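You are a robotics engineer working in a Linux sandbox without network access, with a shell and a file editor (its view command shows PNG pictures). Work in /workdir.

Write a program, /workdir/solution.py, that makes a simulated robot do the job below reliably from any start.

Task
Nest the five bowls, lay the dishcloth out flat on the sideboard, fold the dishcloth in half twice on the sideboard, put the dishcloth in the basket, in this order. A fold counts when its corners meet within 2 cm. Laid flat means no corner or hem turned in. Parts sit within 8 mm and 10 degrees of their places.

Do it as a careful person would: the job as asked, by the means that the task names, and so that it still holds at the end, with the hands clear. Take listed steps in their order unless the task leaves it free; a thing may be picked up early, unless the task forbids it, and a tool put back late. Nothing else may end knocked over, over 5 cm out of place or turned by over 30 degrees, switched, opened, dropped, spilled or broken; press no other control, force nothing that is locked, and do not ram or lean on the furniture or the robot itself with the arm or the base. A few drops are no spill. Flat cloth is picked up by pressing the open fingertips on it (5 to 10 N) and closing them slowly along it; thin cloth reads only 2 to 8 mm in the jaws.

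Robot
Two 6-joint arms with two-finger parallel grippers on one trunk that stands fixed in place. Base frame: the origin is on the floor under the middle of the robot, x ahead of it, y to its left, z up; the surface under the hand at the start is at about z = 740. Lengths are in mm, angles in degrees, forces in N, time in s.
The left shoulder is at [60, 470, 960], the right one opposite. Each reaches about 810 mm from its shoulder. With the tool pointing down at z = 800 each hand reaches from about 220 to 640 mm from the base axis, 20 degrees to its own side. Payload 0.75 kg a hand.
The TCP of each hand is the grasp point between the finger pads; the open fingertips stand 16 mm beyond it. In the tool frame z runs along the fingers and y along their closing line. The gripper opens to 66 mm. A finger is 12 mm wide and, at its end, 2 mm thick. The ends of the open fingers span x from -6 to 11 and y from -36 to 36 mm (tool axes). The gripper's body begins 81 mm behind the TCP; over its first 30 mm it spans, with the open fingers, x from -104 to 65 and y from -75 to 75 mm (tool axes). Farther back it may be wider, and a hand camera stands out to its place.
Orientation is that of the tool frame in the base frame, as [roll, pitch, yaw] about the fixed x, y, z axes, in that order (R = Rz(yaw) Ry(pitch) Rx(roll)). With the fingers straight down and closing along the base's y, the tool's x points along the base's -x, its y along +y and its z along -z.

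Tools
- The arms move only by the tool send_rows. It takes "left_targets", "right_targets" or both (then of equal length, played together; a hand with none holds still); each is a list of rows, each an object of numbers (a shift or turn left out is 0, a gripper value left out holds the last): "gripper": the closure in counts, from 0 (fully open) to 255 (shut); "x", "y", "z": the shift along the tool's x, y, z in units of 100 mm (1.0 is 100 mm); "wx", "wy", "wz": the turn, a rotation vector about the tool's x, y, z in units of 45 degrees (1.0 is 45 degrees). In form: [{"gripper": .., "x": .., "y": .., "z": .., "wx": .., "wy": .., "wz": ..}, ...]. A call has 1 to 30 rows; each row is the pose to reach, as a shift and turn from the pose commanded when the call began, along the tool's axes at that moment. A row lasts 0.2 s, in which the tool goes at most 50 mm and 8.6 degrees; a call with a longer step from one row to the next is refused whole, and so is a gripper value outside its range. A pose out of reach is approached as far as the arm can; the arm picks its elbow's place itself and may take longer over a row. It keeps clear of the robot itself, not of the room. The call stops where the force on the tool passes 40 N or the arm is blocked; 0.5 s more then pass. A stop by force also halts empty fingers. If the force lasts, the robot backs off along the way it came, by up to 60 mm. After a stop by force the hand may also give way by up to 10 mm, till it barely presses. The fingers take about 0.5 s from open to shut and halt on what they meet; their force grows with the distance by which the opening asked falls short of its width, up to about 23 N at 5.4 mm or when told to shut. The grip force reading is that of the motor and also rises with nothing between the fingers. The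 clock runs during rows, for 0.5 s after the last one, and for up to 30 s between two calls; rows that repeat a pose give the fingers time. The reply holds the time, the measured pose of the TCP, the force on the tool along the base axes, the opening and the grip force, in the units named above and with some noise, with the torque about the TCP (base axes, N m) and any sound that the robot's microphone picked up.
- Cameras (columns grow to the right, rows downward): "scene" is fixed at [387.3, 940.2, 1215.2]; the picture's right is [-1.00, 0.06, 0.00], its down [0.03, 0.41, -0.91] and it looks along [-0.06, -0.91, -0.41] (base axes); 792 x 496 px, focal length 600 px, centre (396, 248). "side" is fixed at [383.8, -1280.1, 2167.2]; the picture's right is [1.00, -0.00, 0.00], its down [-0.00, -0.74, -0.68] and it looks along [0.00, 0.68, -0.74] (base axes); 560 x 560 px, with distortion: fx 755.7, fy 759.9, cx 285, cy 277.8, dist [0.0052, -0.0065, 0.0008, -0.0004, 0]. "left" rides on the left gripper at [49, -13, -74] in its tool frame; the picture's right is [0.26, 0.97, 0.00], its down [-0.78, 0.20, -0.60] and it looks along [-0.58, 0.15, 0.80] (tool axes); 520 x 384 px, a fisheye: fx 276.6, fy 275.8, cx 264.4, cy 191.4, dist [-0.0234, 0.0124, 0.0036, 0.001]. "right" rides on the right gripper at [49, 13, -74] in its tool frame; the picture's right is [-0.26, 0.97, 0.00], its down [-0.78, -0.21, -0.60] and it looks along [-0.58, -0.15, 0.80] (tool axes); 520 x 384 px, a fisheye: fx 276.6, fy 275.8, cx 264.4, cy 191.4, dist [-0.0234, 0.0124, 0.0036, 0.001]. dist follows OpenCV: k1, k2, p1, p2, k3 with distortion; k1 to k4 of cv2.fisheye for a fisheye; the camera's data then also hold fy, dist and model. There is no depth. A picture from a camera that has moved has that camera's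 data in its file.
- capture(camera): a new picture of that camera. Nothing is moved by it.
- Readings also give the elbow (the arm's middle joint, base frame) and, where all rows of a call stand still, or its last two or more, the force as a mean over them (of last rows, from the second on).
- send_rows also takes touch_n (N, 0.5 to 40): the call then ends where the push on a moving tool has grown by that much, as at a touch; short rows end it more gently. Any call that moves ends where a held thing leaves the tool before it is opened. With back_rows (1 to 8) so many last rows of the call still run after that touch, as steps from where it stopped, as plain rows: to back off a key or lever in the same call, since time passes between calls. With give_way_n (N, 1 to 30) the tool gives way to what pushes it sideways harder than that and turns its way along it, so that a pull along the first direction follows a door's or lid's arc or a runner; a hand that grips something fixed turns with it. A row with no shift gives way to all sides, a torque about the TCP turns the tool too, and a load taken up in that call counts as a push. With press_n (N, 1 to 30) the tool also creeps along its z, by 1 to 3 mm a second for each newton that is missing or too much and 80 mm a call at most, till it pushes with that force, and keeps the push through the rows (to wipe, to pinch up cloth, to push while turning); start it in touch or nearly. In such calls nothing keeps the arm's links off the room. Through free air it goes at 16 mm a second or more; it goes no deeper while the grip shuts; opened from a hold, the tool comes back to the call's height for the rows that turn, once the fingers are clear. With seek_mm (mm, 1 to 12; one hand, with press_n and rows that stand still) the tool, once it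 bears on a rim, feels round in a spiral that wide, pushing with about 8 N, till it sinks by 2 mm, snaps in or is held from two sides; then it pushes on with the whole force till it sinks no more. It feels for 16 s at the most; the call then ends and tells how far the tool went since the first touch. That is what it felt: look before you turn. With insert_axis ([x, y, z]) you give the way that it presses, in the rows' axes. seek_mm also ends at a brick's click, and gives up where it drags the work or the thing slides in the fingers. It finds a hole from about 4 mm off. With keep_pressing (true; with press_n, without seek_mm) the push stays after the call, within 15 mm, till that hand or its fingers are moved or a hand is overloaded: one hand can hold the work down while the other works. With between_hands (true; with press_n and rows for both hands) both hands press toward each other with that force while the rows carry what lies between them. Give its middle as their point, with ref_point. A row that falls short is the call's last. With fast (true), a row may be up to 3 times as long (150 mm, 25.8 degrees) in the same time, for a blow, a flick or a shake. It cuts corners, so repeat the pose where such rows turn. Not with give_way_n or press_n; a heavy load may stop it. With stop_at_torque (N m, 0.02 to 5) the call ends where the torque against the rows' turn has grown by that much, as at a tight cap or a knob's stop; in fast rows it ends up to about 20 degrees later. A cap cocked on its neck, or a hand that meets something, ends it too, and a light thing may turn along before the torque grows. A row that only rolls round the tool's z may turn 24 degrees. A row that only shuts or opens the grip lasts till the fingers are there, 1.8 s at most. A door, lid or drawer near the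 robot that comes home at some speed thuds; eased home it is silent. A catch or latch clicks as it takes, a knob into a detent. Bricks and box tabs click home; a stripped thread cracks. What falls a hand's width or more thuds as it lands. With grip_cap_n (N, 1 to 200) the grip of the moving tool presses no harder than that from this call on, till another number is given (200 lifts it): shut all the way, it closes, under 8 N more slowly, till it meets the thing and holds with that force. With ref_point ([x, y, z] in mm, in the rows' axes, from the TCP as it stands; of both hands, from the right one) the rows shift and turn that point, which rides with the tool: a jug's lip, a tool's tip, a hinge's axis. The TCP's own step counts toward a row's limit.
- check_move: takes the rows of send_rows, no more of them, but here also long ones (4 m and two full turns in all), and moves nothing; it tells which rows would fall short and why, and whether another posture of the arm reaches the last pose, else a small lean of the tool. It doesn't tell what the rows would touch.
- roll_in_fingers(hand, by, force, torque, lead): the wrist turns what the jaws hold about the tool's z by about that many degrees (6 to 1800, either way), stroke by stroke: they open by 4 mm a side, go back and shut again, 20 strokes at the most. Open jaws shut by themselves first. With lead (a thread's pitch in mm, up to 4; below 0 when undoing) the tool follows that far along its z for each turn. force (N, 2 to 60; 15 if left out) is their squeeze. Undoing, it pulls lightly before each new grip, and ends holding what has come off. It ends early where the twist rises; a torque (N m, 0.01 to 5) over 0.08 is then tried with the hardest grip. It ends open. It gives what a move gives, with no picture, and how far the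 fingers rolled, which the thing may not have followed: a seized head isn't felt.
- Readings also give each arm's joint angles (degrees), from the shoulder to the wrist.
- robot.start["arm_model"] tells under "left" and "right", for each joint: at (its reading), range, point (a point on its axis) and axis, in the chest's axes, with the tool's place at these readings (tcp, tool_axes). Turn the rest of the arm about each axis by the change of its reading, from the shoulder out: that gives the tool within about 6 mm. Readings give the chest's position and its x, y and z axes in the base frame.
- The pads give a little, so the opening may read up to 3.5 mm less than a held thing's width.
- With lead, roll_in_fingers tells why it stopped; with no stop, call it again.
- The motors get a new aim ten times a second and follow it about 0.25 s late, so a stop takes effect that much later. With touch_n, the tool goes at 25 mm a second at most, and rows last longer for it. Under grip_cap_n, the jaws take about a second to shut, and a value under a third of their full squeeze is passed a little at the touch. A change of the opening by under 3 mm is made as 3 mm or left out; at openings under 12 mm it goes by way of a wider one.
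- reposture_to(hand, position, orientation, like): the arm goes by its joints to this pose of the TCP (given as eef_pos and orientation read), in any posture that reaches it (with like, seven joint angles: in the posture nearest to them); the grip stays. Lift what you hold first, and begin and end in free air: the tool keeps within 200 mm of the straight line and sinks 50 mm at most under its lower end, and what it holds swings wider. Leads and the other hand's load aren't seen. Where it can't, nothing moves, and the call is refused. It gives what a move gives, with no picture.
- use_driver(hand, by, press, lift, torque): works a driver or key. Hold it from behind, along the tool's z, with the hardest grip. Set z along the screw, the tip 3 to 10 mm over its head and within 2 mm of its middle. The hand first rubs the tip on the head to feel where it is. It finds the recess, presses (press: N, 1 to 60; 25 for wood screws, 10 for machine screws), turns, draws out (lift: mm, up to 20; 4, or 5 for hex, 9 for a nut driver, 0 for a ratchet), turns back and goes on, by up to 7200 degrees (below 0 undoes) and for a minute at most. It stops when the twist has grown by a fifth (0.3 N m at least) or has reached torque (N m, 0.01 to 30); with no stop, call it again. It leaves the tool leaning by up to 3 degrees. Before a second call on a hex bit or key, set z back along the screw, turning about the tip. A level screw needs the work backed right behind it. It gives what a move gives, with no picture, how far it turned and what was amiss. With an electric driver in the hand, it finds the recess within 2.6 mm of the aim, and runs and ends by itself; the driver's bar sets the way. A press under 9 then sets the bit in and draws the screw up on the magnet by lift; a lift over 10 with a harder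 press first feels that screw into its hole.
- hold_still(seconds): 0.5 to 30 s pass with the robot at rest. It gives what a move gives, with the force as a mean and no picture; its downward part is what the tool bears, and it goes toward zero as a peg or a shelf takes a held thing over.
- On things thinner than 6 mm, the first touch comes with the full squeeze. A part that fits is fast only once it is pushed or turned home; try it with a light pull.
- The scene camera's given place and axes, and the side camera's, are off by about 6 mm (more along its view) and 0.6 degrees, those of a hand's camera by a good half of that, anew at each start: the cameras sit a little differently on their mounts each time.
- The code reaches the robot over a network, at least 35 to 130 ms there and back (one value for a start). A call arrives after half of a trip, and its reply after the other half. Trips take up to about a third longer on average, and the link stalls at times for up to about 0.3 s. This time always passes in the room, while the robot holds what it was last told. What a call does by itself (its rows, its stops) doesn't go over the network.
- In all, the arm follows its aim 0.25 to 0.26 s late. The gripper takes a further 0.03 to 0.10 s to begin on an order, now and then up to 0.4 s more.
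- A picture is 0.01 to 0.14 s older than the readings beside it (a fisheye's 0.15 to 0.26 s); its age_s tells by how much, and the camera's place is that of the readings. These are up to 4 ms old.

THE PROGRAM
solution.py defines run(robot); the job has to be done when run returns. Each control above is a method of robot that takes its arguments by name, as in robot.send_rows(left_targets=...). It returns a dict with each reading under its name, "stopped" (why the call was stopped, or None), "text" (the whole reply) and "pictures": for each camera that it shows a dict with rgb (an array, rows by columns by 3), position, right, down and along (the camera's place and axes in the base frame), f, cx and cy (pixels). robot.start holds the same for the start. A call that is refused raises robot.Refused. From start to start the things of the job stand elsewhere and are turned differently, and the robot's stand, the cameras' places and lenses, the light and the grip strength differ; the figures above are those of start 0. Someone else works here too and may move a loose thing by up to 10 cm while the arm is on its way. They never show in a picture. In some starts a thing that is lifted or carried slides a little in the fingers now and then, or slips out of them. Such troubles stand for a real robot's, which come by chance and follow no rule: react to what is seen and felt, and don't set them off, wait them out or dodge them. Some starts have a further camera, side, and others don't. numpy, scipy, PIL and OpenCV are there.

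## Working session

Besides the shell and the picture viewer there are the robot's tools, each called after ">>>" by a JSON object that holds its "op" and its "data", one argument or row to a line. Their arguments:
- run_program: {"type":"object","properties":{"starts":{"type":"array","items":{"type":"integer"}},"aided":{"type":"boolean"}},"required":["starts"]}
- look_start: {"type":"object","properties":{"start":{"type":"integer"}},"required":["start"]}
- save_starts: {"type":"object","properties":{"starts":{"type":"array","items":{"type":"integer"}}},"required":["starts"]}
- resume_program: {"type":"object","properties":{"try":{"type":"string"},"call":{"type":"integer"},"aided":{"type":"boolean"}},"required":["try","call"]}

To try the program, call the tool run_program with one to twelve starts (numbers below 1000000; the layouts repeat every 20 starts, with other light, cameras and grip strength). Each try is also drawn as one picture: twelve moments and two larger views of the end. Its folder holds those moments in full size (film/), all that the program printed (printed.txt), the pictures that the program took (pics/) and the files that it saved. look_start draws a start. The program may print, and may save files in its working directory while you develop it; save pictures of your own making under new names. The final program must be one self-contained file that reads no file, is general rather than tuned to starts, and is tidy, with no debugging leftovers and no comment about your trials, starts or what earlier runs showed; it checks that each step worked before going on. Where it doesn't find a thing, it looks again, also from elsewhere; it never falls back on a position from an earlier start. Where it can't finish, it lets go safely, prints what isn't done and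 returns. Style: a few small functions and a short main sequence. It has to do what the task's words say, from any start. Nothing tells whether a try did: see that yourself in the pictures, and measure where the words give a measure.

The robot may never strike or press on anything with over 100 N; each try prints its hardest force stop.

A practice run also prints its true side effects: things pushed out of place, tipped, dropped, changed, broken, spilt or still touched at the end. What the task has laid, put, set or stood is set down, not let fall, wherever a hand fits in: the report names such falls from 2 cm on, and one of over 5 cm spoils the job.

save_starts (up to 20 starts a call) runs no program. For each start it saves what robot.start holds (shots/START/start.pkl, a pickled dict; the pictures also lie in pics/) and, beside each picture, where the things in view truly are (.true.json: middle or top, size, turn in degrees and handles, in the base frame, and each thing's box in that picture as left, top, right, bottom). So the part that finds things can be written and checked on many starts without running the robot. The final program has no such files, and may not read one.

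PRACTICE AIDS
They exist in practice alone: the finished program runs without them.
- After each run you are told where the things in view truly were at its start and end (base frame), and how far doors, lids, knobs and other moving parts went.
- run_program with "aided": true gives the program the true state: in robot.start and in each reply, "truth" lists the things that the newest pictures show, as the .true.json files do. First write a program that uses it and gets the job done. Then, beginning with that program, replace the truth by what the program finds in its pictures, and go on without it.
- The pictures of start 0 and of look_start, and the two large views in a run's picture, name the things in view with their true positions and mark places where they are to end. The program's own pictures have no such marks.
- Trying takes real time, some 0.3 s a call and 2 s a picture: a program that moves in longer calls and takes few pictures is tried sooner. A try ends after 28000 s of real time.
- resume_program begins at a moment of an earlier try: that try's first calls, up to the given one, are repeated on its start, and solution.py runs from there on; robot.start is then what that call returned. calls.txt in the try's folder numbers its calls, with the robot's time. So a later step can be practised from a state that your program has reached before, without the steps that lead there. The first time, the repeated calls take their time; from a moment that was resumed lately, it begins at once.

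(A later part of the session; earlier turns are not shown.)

```bash
cd /workdir && ls dev src runs | head -150
```

```text
dev:
a1.py
a10.py
a11.py
a12.py
a2.py
a3.py
a4.py
a5.py
a6.py
a7.py
a8.py
a9.py
b1.py
b2.py
build.sh
bw.py
c1.py
c2.py
c3.py
c4.py
c5.py
c6.py
cal.pkl
col.py
count
crop.py
e1.py
e2.py
geo.py
hook.py
k1.py
last.py
lib0.py
load.py
m1.py
m10.py
m11.py
m12.py
m13.py
m14.py
m15.py
m16.py
m17.py
m18.py
m19.py
m2.py
m20.py
m21.py
m22.py
m23.py
m24.py
m25.py
m26.py
m27.py
m28.py
m29.py
m3.py
m30.py
m31.py
m4.py
m5.py
m6.py
m7.py
m8.py
m9.py
mont.py
show.sh
t1.py
tlog.py
views.py
xp.py
xq.py
xr.py
xs.py
xt.py

runs:
002_start0
003_start0
003_start1
003_start9
004_start0
004_start1
004_start10
004_start6
005_start0
006_start0
007_start0
008_start0
009_start0
010_start0
011_start14
011_start18
011_start5
012_start18
013_start18
014_start18
015_start18
016_start18
017_start18
018_start18
019_start18
020_start18
021_start18
022_start18
023_start18
024_start18
025_start18
026_start18
027_start18
028_start18
029_start18
030_start18
031_start18
032_start18
033_start18
034_start18
035_start18
036_start18
037_start18
038_start18
039_start18
040_start18
041_start18
042_start18
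043_start18
044_start18
045_start18
046_start18
047_start18
048_start18
049_start18
050_start18
051_start18
052_start18
053_start18
054_start18
055_start18
056_start18
057_start18
058_start18
059_start18
060_start18

src:
1_core.py
2_view.py
3_bowls.py
4_cloth_view.py
```

```bash
cd /workdir && cat src/1_core.py
```

```text
"""Nest five bowls, spread a dishcloth, fold it in half twice and lay it in the basket.

Lengths are in mm and angles in degrees, in the robot's base frame. The arms' readings are
off by several degrees, so they are first calibrated against what the hand cameras see.
"""
import cv2
import numpy as np
from scipy.spatial.transform import Rotation

TOP = 740.0                                   # height of the sideboard's top
UP = np.array([0.0, 0.0, 1.0])
OPEN = 66.0                                   # widest opening of the fingers
TIP = np.array([3.5, 0.0, 16.0])              # middle of the fingertips, tool frame
HAND = np.array([(x, side * y, z) for side in (-1, 1) for x, y, z in [   # the hand's outermost points
    (-106, 24, -92), (-106, 24, -140), (-37, 75, -65), (37, 75, -65), (-37, 75, -105), (37, 75, -105),
    (67, 28, -70), (-32, 55, -45), (32, 55, -45), (-40, 40, -210), (40, 40, -210)]], float)


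class Unfinished(Exception):
    """A step of the job could not be done."""


# ---------------------------------------------------------------- geometry

def unit(v):
    return v / np.maximum(np.linalg.norm(v, axis=-1, keepdims=True), 1e-9)


def turn(vector):
    return Rotation.from_rotvec(vector, degrees=True).as_matrix()


def turn_vector(matrix):
    return Rotation.from_matrix(matrix).as_rotvec(degrees=True)


def level(heading):
    return np.array([np.cos(np.radians(heading)), np.sin(np.radians(heading)), 0.0])


def at(xy, height=0.0):
    """The point so high over the sideboard."""
    return np.array([xy[0], xy[1], TOP + height])


def pointing(yaw=0.0, lean=0.0, heading=0.0):
    """Tool axes: fingers down, turned by yaw, their tips then swung by lean toward heading."""
    return turn(lean * level(heading - 90)) @ turn(yaw * UP) @ np.diag([-1.0, 1.0, -1.0])


def fit(misses, expected, spread, scales, start=None):
    """Parameters that make the misses (pixels) small, outliers aside, and stay near the expected.

    One Gauss-Newton step is made for each scale, the size of miss that still counts in full."""
    x = np.array(expected if start is None else start, float)
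    stiffness = (3.0 / np.asarray(spread, float)) ** 2
    for scale in scales:
        here = misses(x)
        slopes = np.array([misses(x + step) - here for step in np.eye(len(x)) * 0.02]) / 0.02
        weighted = slopes / (1 + (here / scale) ** 2)
        x -= np.linalg.solve(weighted @ slopes.T + np.diag(stiffness),
                             weighted @ here + stiffness * (x - expected))
    return x


# ---------------------------------------------------------------- arms

class Arm:
    """One arm. Poses are (fingertip point, tool axes), corrected by the calibration."""
    JOINTS = [0, 1, 3, 4, 5, 6]
    FRICTION = np.array([0.12, 0.95, 0.35, 0.12, 0.17, 0.12])     # each joint's dead band
    GIVE = np.array([0.33, 0.36, 0.2, 0.5, 0.15, 0.8])            # its yield, degrees per N m

    def __init__(self, name, start):
        model = start["arm_model"][name]
        chest, axes = np.array(start["chest position"]), np.array(start["chest axes"])
        self.name, self.side = name, 1 if name == "left" else -1
        self.zero, self.range = (np.array(model[key])[self.JOINTS] for key in ("at", "range"))
        self.points = chest + np.array(model["point"])[self.JOINTS] @ axes
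        self.axes = unit(np.array(model["axis"])[self.JOINTS] @ axes)
        self.tool = (chest + model["tcp"] @ axes,
                     Rotation.from_matrix((model["tool_axes"] @ axes).T).as_matrix())
        self.offset = np.zeros(6)             # true joint angles less their readings
        self.read(start)
        self.rebase()
        tcp, axes, _ = self.chain(self.joints)
        picture = start["pictures"][name]
        lens = np.array([picture[key] for key in ("right", "down", "along")]).T
        self.mount = ((picture["position"] - tcp) @ axes,
                      Rotation.from_matrix(axes.T @ lens).as_matrix())

    def chain(self, joints):
        """TCP, tool axes and Jacobian at these joint angles."""
        spin, shift, points, axes = np.eye(3), np.zeros(3), [], []
        turns = turn(self.axes * (joints - self.zero)[:, None])
        for step, point, axis in zip(turns, self.points, self.axes):
            points.append(spin @ point + shift)
            axes.append(spin @ axis)
            shift, spin = shift + spin @ (point - step @ point), spin @ step
        tcp, axes = spin @ self.tool[0] + shift, np.array(axes)
        jacobian = np.vstack([np.radians(np.cross(axes, tcp - points)).T, 3 * axes.T])
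        return tcp, spin @ self.tool[1], jacobian

    def solve(self, tcp, axes, joints):
        """Joint angles near the given ones for a pose of the TCP, or None."""
        for _ in range(30):
            here, now, jacobian = self.chain(joints)
            miss = np.r_[tcp - here, 3 * turn_vector(axes @ now.T)]
            if np.linalg.norm(miss) < 0.03:
                return joints
            step = np.linalg.solve(jacobian.T @ jacobian + 0.01 * np.eye(6), jacobian.T @ miss)
            joints = joints + step / max(1.0, abs(step).max() / 25)
        return None

    def joints_for(self, pose, near):
        """Readings at which the fingertips truly have this pose, or None."""
        joints = self.solve(pose[0] - pose[1] @ TIP, pose[1], near + self.offset)
        return None if joints is None else joints - self.offset

    def pose_at(self, joints):
        tcp, axes, _ = self.chain(joints + self.offset)
        return tcp + axes @ TIP, axes

    def posture(self, pose):
        """Readings for a pose with the elbow up and the wrist not wound round, or None."""
        reach = pose[0] - self.points[0]
        bearing = -self.side * np.degrees(np.arctan2(reach[1], reach[0]))
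        yaw = np.degrees(np.arctan2(-pose[1][0, 1], pose[1][1, 1]))
        joints = self.joints_for(pose, np.array([bearing, 30, 80, 0, 65, bearing + self.side * yaw]))
        return None if joints is None else (joints + 180) % 360 - 180

    def ease(self, pose):
        """Degrees to spare in a pose before a joint limit, a stretched elbow or a straight wrist."""
        joints = self.posture(pose)
        if joints is None:
            return -90.0
        limits = np.r_[joints - self.range[:, 0], self.range[:, 1] - joints].min()
        return min(limits - 3, joints[2] - 28, joints[4] - 12)

    def read(self, reply):
        axes = Rotation.from_euler("xyz", reply[self.name + "_orientation"], degrees=True)
        joints = np.array(reply[self.name + "_joint angles"])[self.JOINTS]
        exact = self.solve(np.array(reply[self.name + "_eef_pos"]), axes.as_matrix(), joints)
        self.joints = joints if exact is None else exact
        self.width = reply[self.name + "_width"]
        self.force = np.array(reply[self.name + "_force"])
        shoulder = self.chain(self.joints)[2][:, 1]
        torque = np.degrees(shoulder[:3]) @ self.force + 1000 * shoulder[3:] / 3 @ reply[self.name + "_moment"]
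        self.load = torque / np.degrees(shoulder[2])      # upward force, as the shoulder feels it

    def rebase(self):
        """Take the present readings as the command, as the robot does after a stop."""
        self.aim = self.command = self.joints
        self.lead = np.zeros(6)               # slack taken up in the way each joint last moved
        self.sag = np.zeros(6)                # what the command needs beyond the aim

    @property
    def pose(self):
        return self.pose_at(self.joints)

    @property
    def goal(self):
        return self.pose_at(self.aim)

    def commands_along(self, poses, press):
        """Joint commands that lead through the poses, bearing down with a force, slack taken up."""
        aim, lead, commands = self.aim, self.lead, []
        for pose in poses:
            joints = self.joints_for(pose, aim)
            if joints is None:
                raise Unfinished(f"the {self.name} hand cannot reach {pose[0].round()}")
            aim, lead = joints, np.clip(lead + 5 * (joints - aim), -self.FRICTION, self.FRICTION)
            torque = -press * np.degrees(self.chain(aim)[2][2]) / 1000 if press else 0.0
            commands.append(aim + lead + self.sag + self.GIVE * torque)
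        return commands, aim, lead

    def row(self, base, command):
        """The row that takes the arm from one joint command to another."""
        (tcp0, axes0, _), (tcp, axes, _) = self.chain(base), self.chain(command)
        return np.r_[(tcp - tcp0) @ axes0 / 100, turn_vector(axes0.T @ axes) / 45]


def between(start, end, share):
    return (start[0] + share * (end[0] - start[0]),
            turn(share * turn_vector(end[1] @ start[1].T)) @ start[1])


def shifted(pose, shift):
    return pose[0] + shift, pose[1]


class Body:
    """Both arms, the link to the robot and what is known of the sideboard."""

    def __init__(self, robot):
        self.robot = robot
        self.left, self.right = Arm("left", robot.start), Arm("right", robot.start)
        self.arms = (self.left, self.right)
        self.front = self.wall = None         # x of the top's front and back edges

    def send(self, commands, grip=None, **options):
        """Play joint commands {arm: [...]}, with openings per row; False if the robot stopped."""
        trail = {arm: [arm.command] for arm in commands}
        widths = []
        for index in range(len(next(iter(commands.values())))):
            steps = [arm.row(trail[arm][-1], commands[arm][index]) for arm in commands]
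            parts = int(max(max(np.linalg.norm(s[:3]) / 0.46, np.linalg.norm(s[3:]) / 0.18)
                            for s in steps)) + 1
            for arm in commands:
                trail[arm] += list(np.linspace(trail[arm][-1], commands[arm][index], parts + 1)[1:])
            widths += [None if grip is None else grip[index]] * parts
        for first in range(0, len(widths), 30):
            targets = {}
            for arm in commands:
                rows = []
                for command, width in zip(trail[arm][first + 1:first + 31], widths[first:]):
                    row = arm.row(trail[arm][first], command).tolist()
                    rows.append(dict(zip(("x", "y", "z", "wx", "wy", "wz"), row)))
                    if width is not None:
                        rows[-1]["gripper"] = float(255 * (1 - width / OPEN))
                targets[arm.name + "_targets"] = rows
                arm.command = command
            reply = self.robot.send_rows(**targets, **options)
            for arm in self.arms:
                arm.read(reply)
            if reply["stopped"] or "out of reach" in reply["text"]:
                for arm in commands:
                    arm.rebase()
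                return False
        return True

    def move(self, routes, speed=180.0, width=None, rest=1, press=0.0):
        """Take arms through their poses {arm: [...]} in step; False if the robot stopped."""
        trails = {arm: [arm.goal] for arm in routes}
        for index in range(len(next(iter(routes.values())))):
            legs = [(trails[arm][-1], routes[arm][index]) for arm in routes]
            rows = int(max(max(np.linalg.norm(b[0] - a[0]) / (0.2 * speed),
                               np.linalg.norm(turn_vector(b[1] @ a[1].T)) / 7) for a, b in legs)) + 1
            for arm, (start, end) in zip(routes, legs):
                trails[arm] += [between(start, end, k / rows) for k in range(1, rows + 1)]
        plans = {arm: arm.commands_along(trail[1:] + trail[-1:] * rest, press)
                 for arm, trail in trails.items()}
        commands = {arm: plan[0] for arm, plan in plans.items()}
        for arm, plan in plans.items():
            arm.aim, arm.lead = plan[1:]
        count = len(next(iter(commands.values())))
        return self.send(commands, None if width is None else [width] * count)

    def go(self, routes, tolerance=None, **how):
        """Move through free air and, with a tolerance, correct until the readings are within it."""
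        if not self.move(routes, **how):
            raise Unfinished("an arm met something on its way")
        for _ in range(5 if tolerance else 0):
            off = [arm for arm in routes if np.linalg.norm(arm.pose[0] - arm.goal[0]) > tolerance]
            if not off:
                break
            for arm in off:
                miss = arm.aim - arm.joints
                arm.lead = np.where(abs(miss) > 0.1, np.sign(miss) * arm.FRICTION, arm.lead)
                arm.sag = np.clip(arm.sag + miss * (abs(miss) > 0.1), -2, 2)
            self.send({arm: [arm.aim + arm.lead + arm.sag] * 2 for arm in off})

    def fingers(self, arms, width, rows=1):
        """Bring the fingers to an opening, over so many rows."""
        widths = np.linspace(max(arm.width for arm in arms), width, rows + 1)[1:]
        return self.send({arm: [arm.command] * rows for arm in arms}, list(widths))

    def room(self, pose):
        """How far the hand stays from the wall and from the robot's stand."""
        depth = pose[0][0] + (HAND - TIP) @ pose[1][0]
        return min(self.wall - depth.max(), depth.min() - self.front + 50)

    def park_pose(self, arm):
        return at((340, 400 * arm.side), 210), pointing()

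    def begin(self, arm):
        """Go to the rest pose by an absolute move, so that the command is known from here on."""
        tip, axes = self.park_pose(arm)
        angles = Rotation.from_matrix(axes).as_euler("xyz", degrees=True)
        reply = self.robot.reposture_to(hand=arm.name, position=(tip - axes @ TIP).tolist(),
                                        orientation=angles.tolist())
        arm.read(reply)
        arm.rebase()
        arm.aim = arm.command = arm.joints_for((tip, axes), arm.joints)

    def look(self, arm):
        picture = self.robot.capture(camera=arm.name)["pictures"][arm.name]
        return View(picture, arm)
```

```bash
cd /workdir && cat src/2_view.py src/4_cloth_view.py
```

```text
# ---------------------------------------------------------------- pictures

FINGER_CORNER = np.array([9.0, 33.0, 15.0])   # an open finger's corner nearest to the camera
FINGER_HULL = np.array([[10, -1, 16], [-2, -1, 16], [10, 3, 16], [23, 18, -40], [30, 22, -50],
                        [30, -1, -50], [-17, -1, -55], [-12, 0, -80], [10, 30, -75]], float)


class View:
    """A hand camera's picture, with the arm's state when it was taken."""

    def __init__(self, picture, arm):
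        self.arm, self.joints, self.width = arm, arm.joints, arm.width
        self.rgb = cv2.GaussianBlur(picture["rgb"].astype(np.float32), (0, 0), 0.7)
        hue, self.saturation, self.value = cv2.split(cv2.cvtColor(self.rgb, cv2.COLOR_RGB2HSV))
        self.hue = np.where(hue > 300, hue - 360, hue)
        self.focal = np.array([picture["f"], picture["fy"]])
        self.centre = np.array([picture["cx"], picture["cy"]])
        self.bend = np.r_[np.array(picture["dist"])[::-1], 1.0]
        self.place()

    def place(self):
        """Work out the camera's pose from the arm's present calibration."""
        tcp, axes, _ = self.arm.chain(self.joints + self.arm.offset)
        self.tool = tcp, axes
        self.eye, self.axes = tcp + axes @ self.arm.mount[0], axes @ self.arm.mount[1]

    def pixels(self, points):
        local = (points - self.eye) @ self.axes
        angle = np.arctan2(np.linalg.norm(local[..., :2], axis=-1), local[..., 2])[..., None]
        return unit(local[..., :2]) * angle * np.polyval(self.bend, angle ** 2) * self.focal + self.centre

    def sights(self, pixels):
        """Directions of the pixels in the camera's own axes."""
        plane = (pixels - self.centre) / self.focal
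        angle = bent = np.linalg.norm(plane, axis=-1, keepdims=True)
        for _ in range(4):
            angle = bent / np.polyval(self.bend, angle ** 2)
        return np.concatenate([unit(plane) * np.sin(angle), np.cos(angle)], axis=-1)

    def on_level(self, pixels, height=0.0):
        rays = self.sights(pixels) @ self.axes.T
        return self.eye + rays * (TOP + height - self.eye[2]) / np.minimum(rays[..., 2:], -1e-3)

    def tool_pixels(self, points):
        return self.pixels(self.tool[0] + points @ self.tool[1].T)

    def hidden(self):
        """Mask of the picture's border and of what the fingers cover."""
        mask = np.ones(self.value.shape, np.uint8)
        mask[2:-2, 2:-2] = self.value[2:-2, 2:-2] < 12
        share = np.linspace(0, 1, 12)[:, None, None, None]
        for side in (-1, 1):
            hull = (FINGER_HULL + [0, self.width / 2, 0]) * [1, side, 1]
            lines = (hull[:, None] * share + hull * (1 - share)).reshape(-1, 3)
            cv2.fillConvexPoly(mask, cv2.convexHull(self.tool_pixels(lines).astype(np.int32)), 1)
        return grow(mask, 3)

    def coloured(self, low, high, least, most=1.0):
        """Mask of a range of hue and saturation."""
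        return ((self.hue >= low) & (self.hue <= high) & (self.saturation >= least)
                & (self.saturation <= most) & (self.value > 20))

    def outline(self, contour, barred):
        """Sub-pixel sights along a contour, off the barred mask, weighted by the edge's sharpness."""
        along = np.roll(contour, -4, 0) - np.roll(contour, 4, 0)
        keep = ~barred[contour[:, 1], contour[:, 0]] & (np.arange(len(contour)) % 3 == 0)
        points, across = contour[keep], unit(along[keep, ::-1] * [-1.0, 1.0])
        if len(points) < 8:
            return np.zeros((0, 3)), np.zeros(0)
        steps = np.arange(-3, 3.1, 0.25)
        profile = sample(self.rgb, points[:, None] + across[:, None] * steps[:, None])
        slope = np.linalg.norm(profile[:, 4:] - profile[:, :-4], axis=2)
        peak = np.maximum(slope - 0.85 * slope.max(1, keepdims=True), 0) + 1e-9
        shift = peak @ steps[2:-2] / peak.sum(1)
        return self.sights(points + across * shift[:, None]), np.clip(slope.max(1) / 15, 0.1, 1)


def sample(image, pixels):
    pixels = pixels.astype(np.float32)
    return cv2.remap(image, pixels[..., 0], pixels[..., 1], cv2.INTER_LINEAR)


def disc(radius):
    return cv2.getStructuringElement(cv2.MORPH_ELLIPSE, (2 * radius + 1,) * 2)


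def grow(mask, radius):
    return cv2.dilate(mask.astype(np.uint8), disc(radius)) > 0


def shrink(mask, radius):
    return cv2.erode(mask.astype(np.uint8), disc(radius)) > 0


def contours(mask, least_area):
    """Outer contours of a mask, the largest first."""
    found, _ = cv2.findContours(mask.astype(np.uint8), cv2.RETR_EXTERNAL, cv2.CHAIN_APPROX_NONE)
    found = sorted(found, key=cv2.contourArea, reverse=True)
    return [contour[:, 0] for contour in found if cv2.contourArea(contour) >= least_area]


# ---------------------------------------------------------------- seeing the bowls

class Bowl:
    """A bowl of the set: a cone's frustum of known size and colour, and where its foot is."""

    def __init__(self, name, rim, height, foot, colour):
        self.name, self.rim, self.height, self.colour = name, rim, height, colour
        self.flare = (rim - foot) / height
        self.place = None

    def blob(self, view, within):
        """Contour of the largest patch of its colour near its place (anywhere, if that is unknown)."""
        mask = shrink(grow(view.coloured(*self.colour), 1), 1)
        best, best_size = None, 0.0
        for contour in contours(mask, 120):
            middle = view.on_level(contour.mean(0), 0.7 * self.height)
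            if self.place is not None and np.linalg.norm((middle - self.place)[:2]) > within:
                continue
            filled = cv2.fillPoly(np.zeros(mask.shape, np.uint8), [contour], 1)
            size = (cv2.distanceTransform(filled, cv2.DIST_L2, 3).max()
                    * np.linalg.norm(middle - view.eye) / view.focal[0])
            if best_size < size < 1.6 * self.rim and size > (0.25 if within < 99 else 0.62) * self.rim:
                best, best_size = contour, size
        return best

    def barred(self, view, bowls):
        """Mask of where the fingers or a bowl that stands elsewhere may cut its outline."""
        mask = view.hidden()
        for other in bowls:
            if other is not self and np.linalg.norm((other.place - self.place)[:2]) > 25:
                mask |= grow(shrink(view.coloured(*other.colour), 2), 4)
        return mask

    def sightings(self, view, bowls, within):
        """Sights along its outline, and their weights."""
        contour = self.blob(view, within)
        if contour is None:
            return np.zeros((0, 3)), np.zeros(0)
        return view.outline(contour, self.barred(view, bowls))

    def misses(self, view, sights, foot, axes=np.eye(3)):
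        """By how many pixels the sights pass outside its silhouette, with its foot there."""
        eye, rays = (view.eye - foot) @ axes, sights @ view.axes.T @ axes
        drift = rays[:, :2] / np.minimum(rays[:, 2:], -0.02)
        start, pace = eye[:2] - drift * eye[2], np.linalg.norm(drift, axis=1) + 1e-9
        along = (start * drift).sum(1) / pace
        aside = np.sqrt(np.maximum((start ** 2).sum(1) - along ** 2, 0))
        ratio = np.minimum(self.flare / pace, 0.9999)
        height = np.clip((aside * ratio / np.sqrt(1 - ratio ** 2) - along) / pace, 0, self.height)
        point = start + drift * height[:, None]
        gap = np.linalg.norm(point, axis=1) - self.rim + self.flare * (self.height - height)
        distance = np.hypot(np.linalg.norm(point - eye[:2], axis=1), eye[2] - height)
        return gap / np.hypot(1, (unit(point) * drift).sum(1)) / distance * view.focal[0]


def bowl_set():
    """The five bowls, the largest first."""
    return [Bowl("blue", 55.7, 50.3, 46.2, (196, 240, 0.30)),
            Bowl("green", 47.7, 46.4, 37.8, (76, 160, 0.30)),
            Bowl("yellow", 40.2, 42.5, 30.8, (34, 64, 0.68)),
            Bowl("orange", 32.2, 38.6, 22.9, (14, 31, 0.72)),
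            Bowl("red", 24.4, 34.8, 14.8, (-14, 12, 0.63))]


# ---------------------------------------------------------------- calibration

SURVEY = {  # fingertip place, yaw, lean and its heading: varied enough to tell the joints apart
    "right": [((380, -280, 960), 0, 0, 0), ((430, -90, 950), 90, 40, 90), ((380, 30, 975), 60, 25, 80),
              ((335, 20, 970), 20, 38, 80), ((370, 70, 895), 45, 35, 70), ((420, 90, 870), 90, 35, 70),
              ((370, -60, 885), 90, 0, 0), ((430, -30, 850), 0, 20, 0)],
    "left": [((365, 120, 900), -30, 22, -70), ((435, 150, 900), 60, 25, 90), ((405, 170, 925), 20, 22, 90),
             ((470, 260, 935), 0, -15, 0), ((435, 325, 875), -70, 20, -90), ((385, 255, 865), 0, 20, 0),
             ((400, 200, 865), -90, 0, 0), ((370, 250, 980), 0, 0, 0)]}
WOOD = (16, 44, 0.27, 0.68)


def finger_corners(views):
    """Pixels of the two open fingers' corners: the dark shapes that stay put in all the views."""
    steady = np.percentile([view.value for view in views], 75, axis=0).astype(np.float32)
    corners = []
    for side in (-1, 1):
        corner = FINGER_CORNER * [1, side, 1]
        expected, beyond = views[0].tool_pixels(np.array([corner, corner + [1.2, -0.6 * side, 0.6]]))
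        left, top = expected.astype(int) - 40
        window = cv2.resize(steady[top:top + 100, left:left + 80], None, fx=4, fy=4)
        split, _ = cv2.threshold(window.astype(np.uint8), 0, 1, cv2.THRESH_OTSU)
        split = (np.median(window[window <= split]) + np.percentile(window[window > split], 15)) / 2
        contour = contours(window < split, 0)[0]
        ahead = contour @ unit(beyond - expected)
        corners.append((contour[ahead > ahead.max() - 2].mean(0) - 1.5) / 4 + (left, top))
    return np.array(corners)


def board_sightings(view, bowls):
    """Sights along the outline of the bare wood."""
    barred = view.hidden()
    for bowl in bowls:
        barred |= grow(shrink(view.coloured(*bowl.colour), 1), 6)
    found = [view.outline(contour, barred)[0] for contour in contours(shrink(grow(
        view.coloured(*WOOD), 1), 1), 1500)]
    sights = np.vstack(found + [np.zeros((0, 3))])
    rays = sights @ view.axes.T
    points = view.eye + rays * (TOP - view.eye[2]) / np.minimum(rays[:, 2:], -1e-3)
    near = (np.linalg.norm(points - view.eye, axis=1) < 550) & (abs(points[:, 1]) < 420)
    return sights[near], points[near, 0]


def commonest(values, low, high):
    marks = np.arange(low, high)
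    return float(marks[np.argmax([(abs(values - mark) < 3).sum() for mark in marks])])


def adjust(body, bowls, views, nominal, corners, state, within, scales):
    """Fit joint offsets, camera mounts, the bowls' places and the top's edges to all the views."""
    def apply(x):
        for arm, part in zip(body.arms, (x[:12], x[12:24])):
            arm.offset = part[:6]
            arm.mount = (nominal[arm][0] + part[6:9], nominal[arm][1] @ turn(part[9:]))
        for bowl, xy in zip(bowls, x[24:34].reshape(5, 2)):
            bowl.place = at(xy)
        body.front, body.wall = x[34:]
        for view in views:
            view.place()

    def residuals(x):
        apply(x)
        parts = []
        for arm in body.arms:
            view = next(view for view in views if view.arm is arm)
            miss = view.tool_pixels(FINGER_CORNER * [[1, -1, 1], [1, 1, 1]]) - corners[arm]
            parts += [miss.ravel() / 2] * 60
        parts += [bowl.misses(view, sights, bowl.place) * weight for view, bowl, sights, weight in rims]
        for view, edge, sights in edges:
            normal = unit(np.cross([0, 1, 0], at((x[34 + edge], 0)) - view.eye))
            parts.append(0.6 * view.focal[0] * sights @ view.axes.T @ normal)
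        return np.concatenate(parts)

    apply(state)
    rims = [(view, bowl, *bowl.sightings(view, bowls, within)) for view in views for bowl in bowls]
    wood = [(view, *board_sightings(view, bowls)) for view in views]
    depths = np.concatenate([xs for _, _, xs in wood])
    state = np.r_[state[:34], commonest(depths, 200, 320), commonest(depths, 580, 700)]
    edges = [(view, edge, sights[abs(xs - state[34 + edge]) < within / 4])
             for view, sights, xs in wood for edge in (0, 1) if within < 60]
    spread = np.r_[np.tile([3, 2, 2, 6, 3, 5, 5, 5, 5, 0.35, 0.35, 0.35], 2), np.full(12, 40.0)]
    state = fit(residuals, np.r_[np.zeros(24), state[24:]], spread, scales, state)
    apply(state)
    return state


def calibrate(body, bowls, views):
    nominal = {arm: arm.mount for arm in body.arms}
    corners = {arm: finger_corners([view for view in views if view.arm is arm]) for arm in body.arms}
    places = []
    for bowl in bowls:
        blobs = [(view, bowl.blob(view, np.inf)) for view in views]
        seen = [view.on_level(blob.mean(0), 0.7 * bowl.height) for view, blob in blobs if blob is not None]
        if len(seen) < 2:
            raise Unfinished(f"the {bowl.name} bowl was not found")
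        places += list(np.median(seen, axis=0)[:2])
    state = np.r_[np.zeros(24), places, 0, 0]
    for within, scales in ((90, np.geomspace(30, 3, 8)), (50, (3, 2, 1.5, 1)), (30, [0.7] * 6)):
        state = adjust(body, bowls, views, nominal, corners, state, within, scales)


def survey(body):
    """Pictures of the sideboard from both hands in varied postures."""
    views = []
    for arm in (body.right, body.left):
        for place, *angles in SURVEY[arm.name]:
            body.go({arm: [(np.array(place, float), pointing(*angles))]}, rest=2, width=OPEN)
            arm.sag = arm.sag + 0.3 * (arm.aim - arm.joints)
            views.append(body.look(arm))
        if arm is body.right:
            body.go({arm: [body.park_pose(arm)]})
    return views


# ---------------------------------------------------------------- seeing the cloth

CHECK = 20.0                                  # side of the cloth's checks; it creases along their borders


def nearest_border(view, point, heading):
    """The border between checks that passes a point most closely, across a heading; None if unclear."""
    along, aside = np.meshgrid(np.arange(-40, 40.0), np.arange(-14, 15.0, 2))
    hidden = view.hidden().astype(np.float32)
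    redness = np.log((view.rgb[..., 0] + 5) / (view.rgb[..., 1] + 5))
    best = 0.0
    for slant in np.arange(-0.3, 0.31, 0.06):
        pixels = view.pixels(point + (along + slant * aside)[..., None] * level(heading)
                             + aside[..., None] * level(heading + 90))
        weight = (1 - sample(hidden, pixels)) * np.cos(along * np.pi / 82)
        values = sample(redness, pixels)
        values -= (values * weight).sum(1, keepdims=True) / (weight.sum(1, keepdims=True) + 1e-6)
        wave = (values * weight * np.exp(1j * np.pi * along / CHECK)).sum()
        clarity = abs(wave) / np.sqrt((values ** 2 * weight).sum() * weight.sum() + 1e-6)
        if clarity > best:
            best, offset = clarity, (np.angle(wave) / np.pi * CHECK) % CHECK - CHECK / 2
    return point + offset * level(heading) if best > 0.4 else None
```

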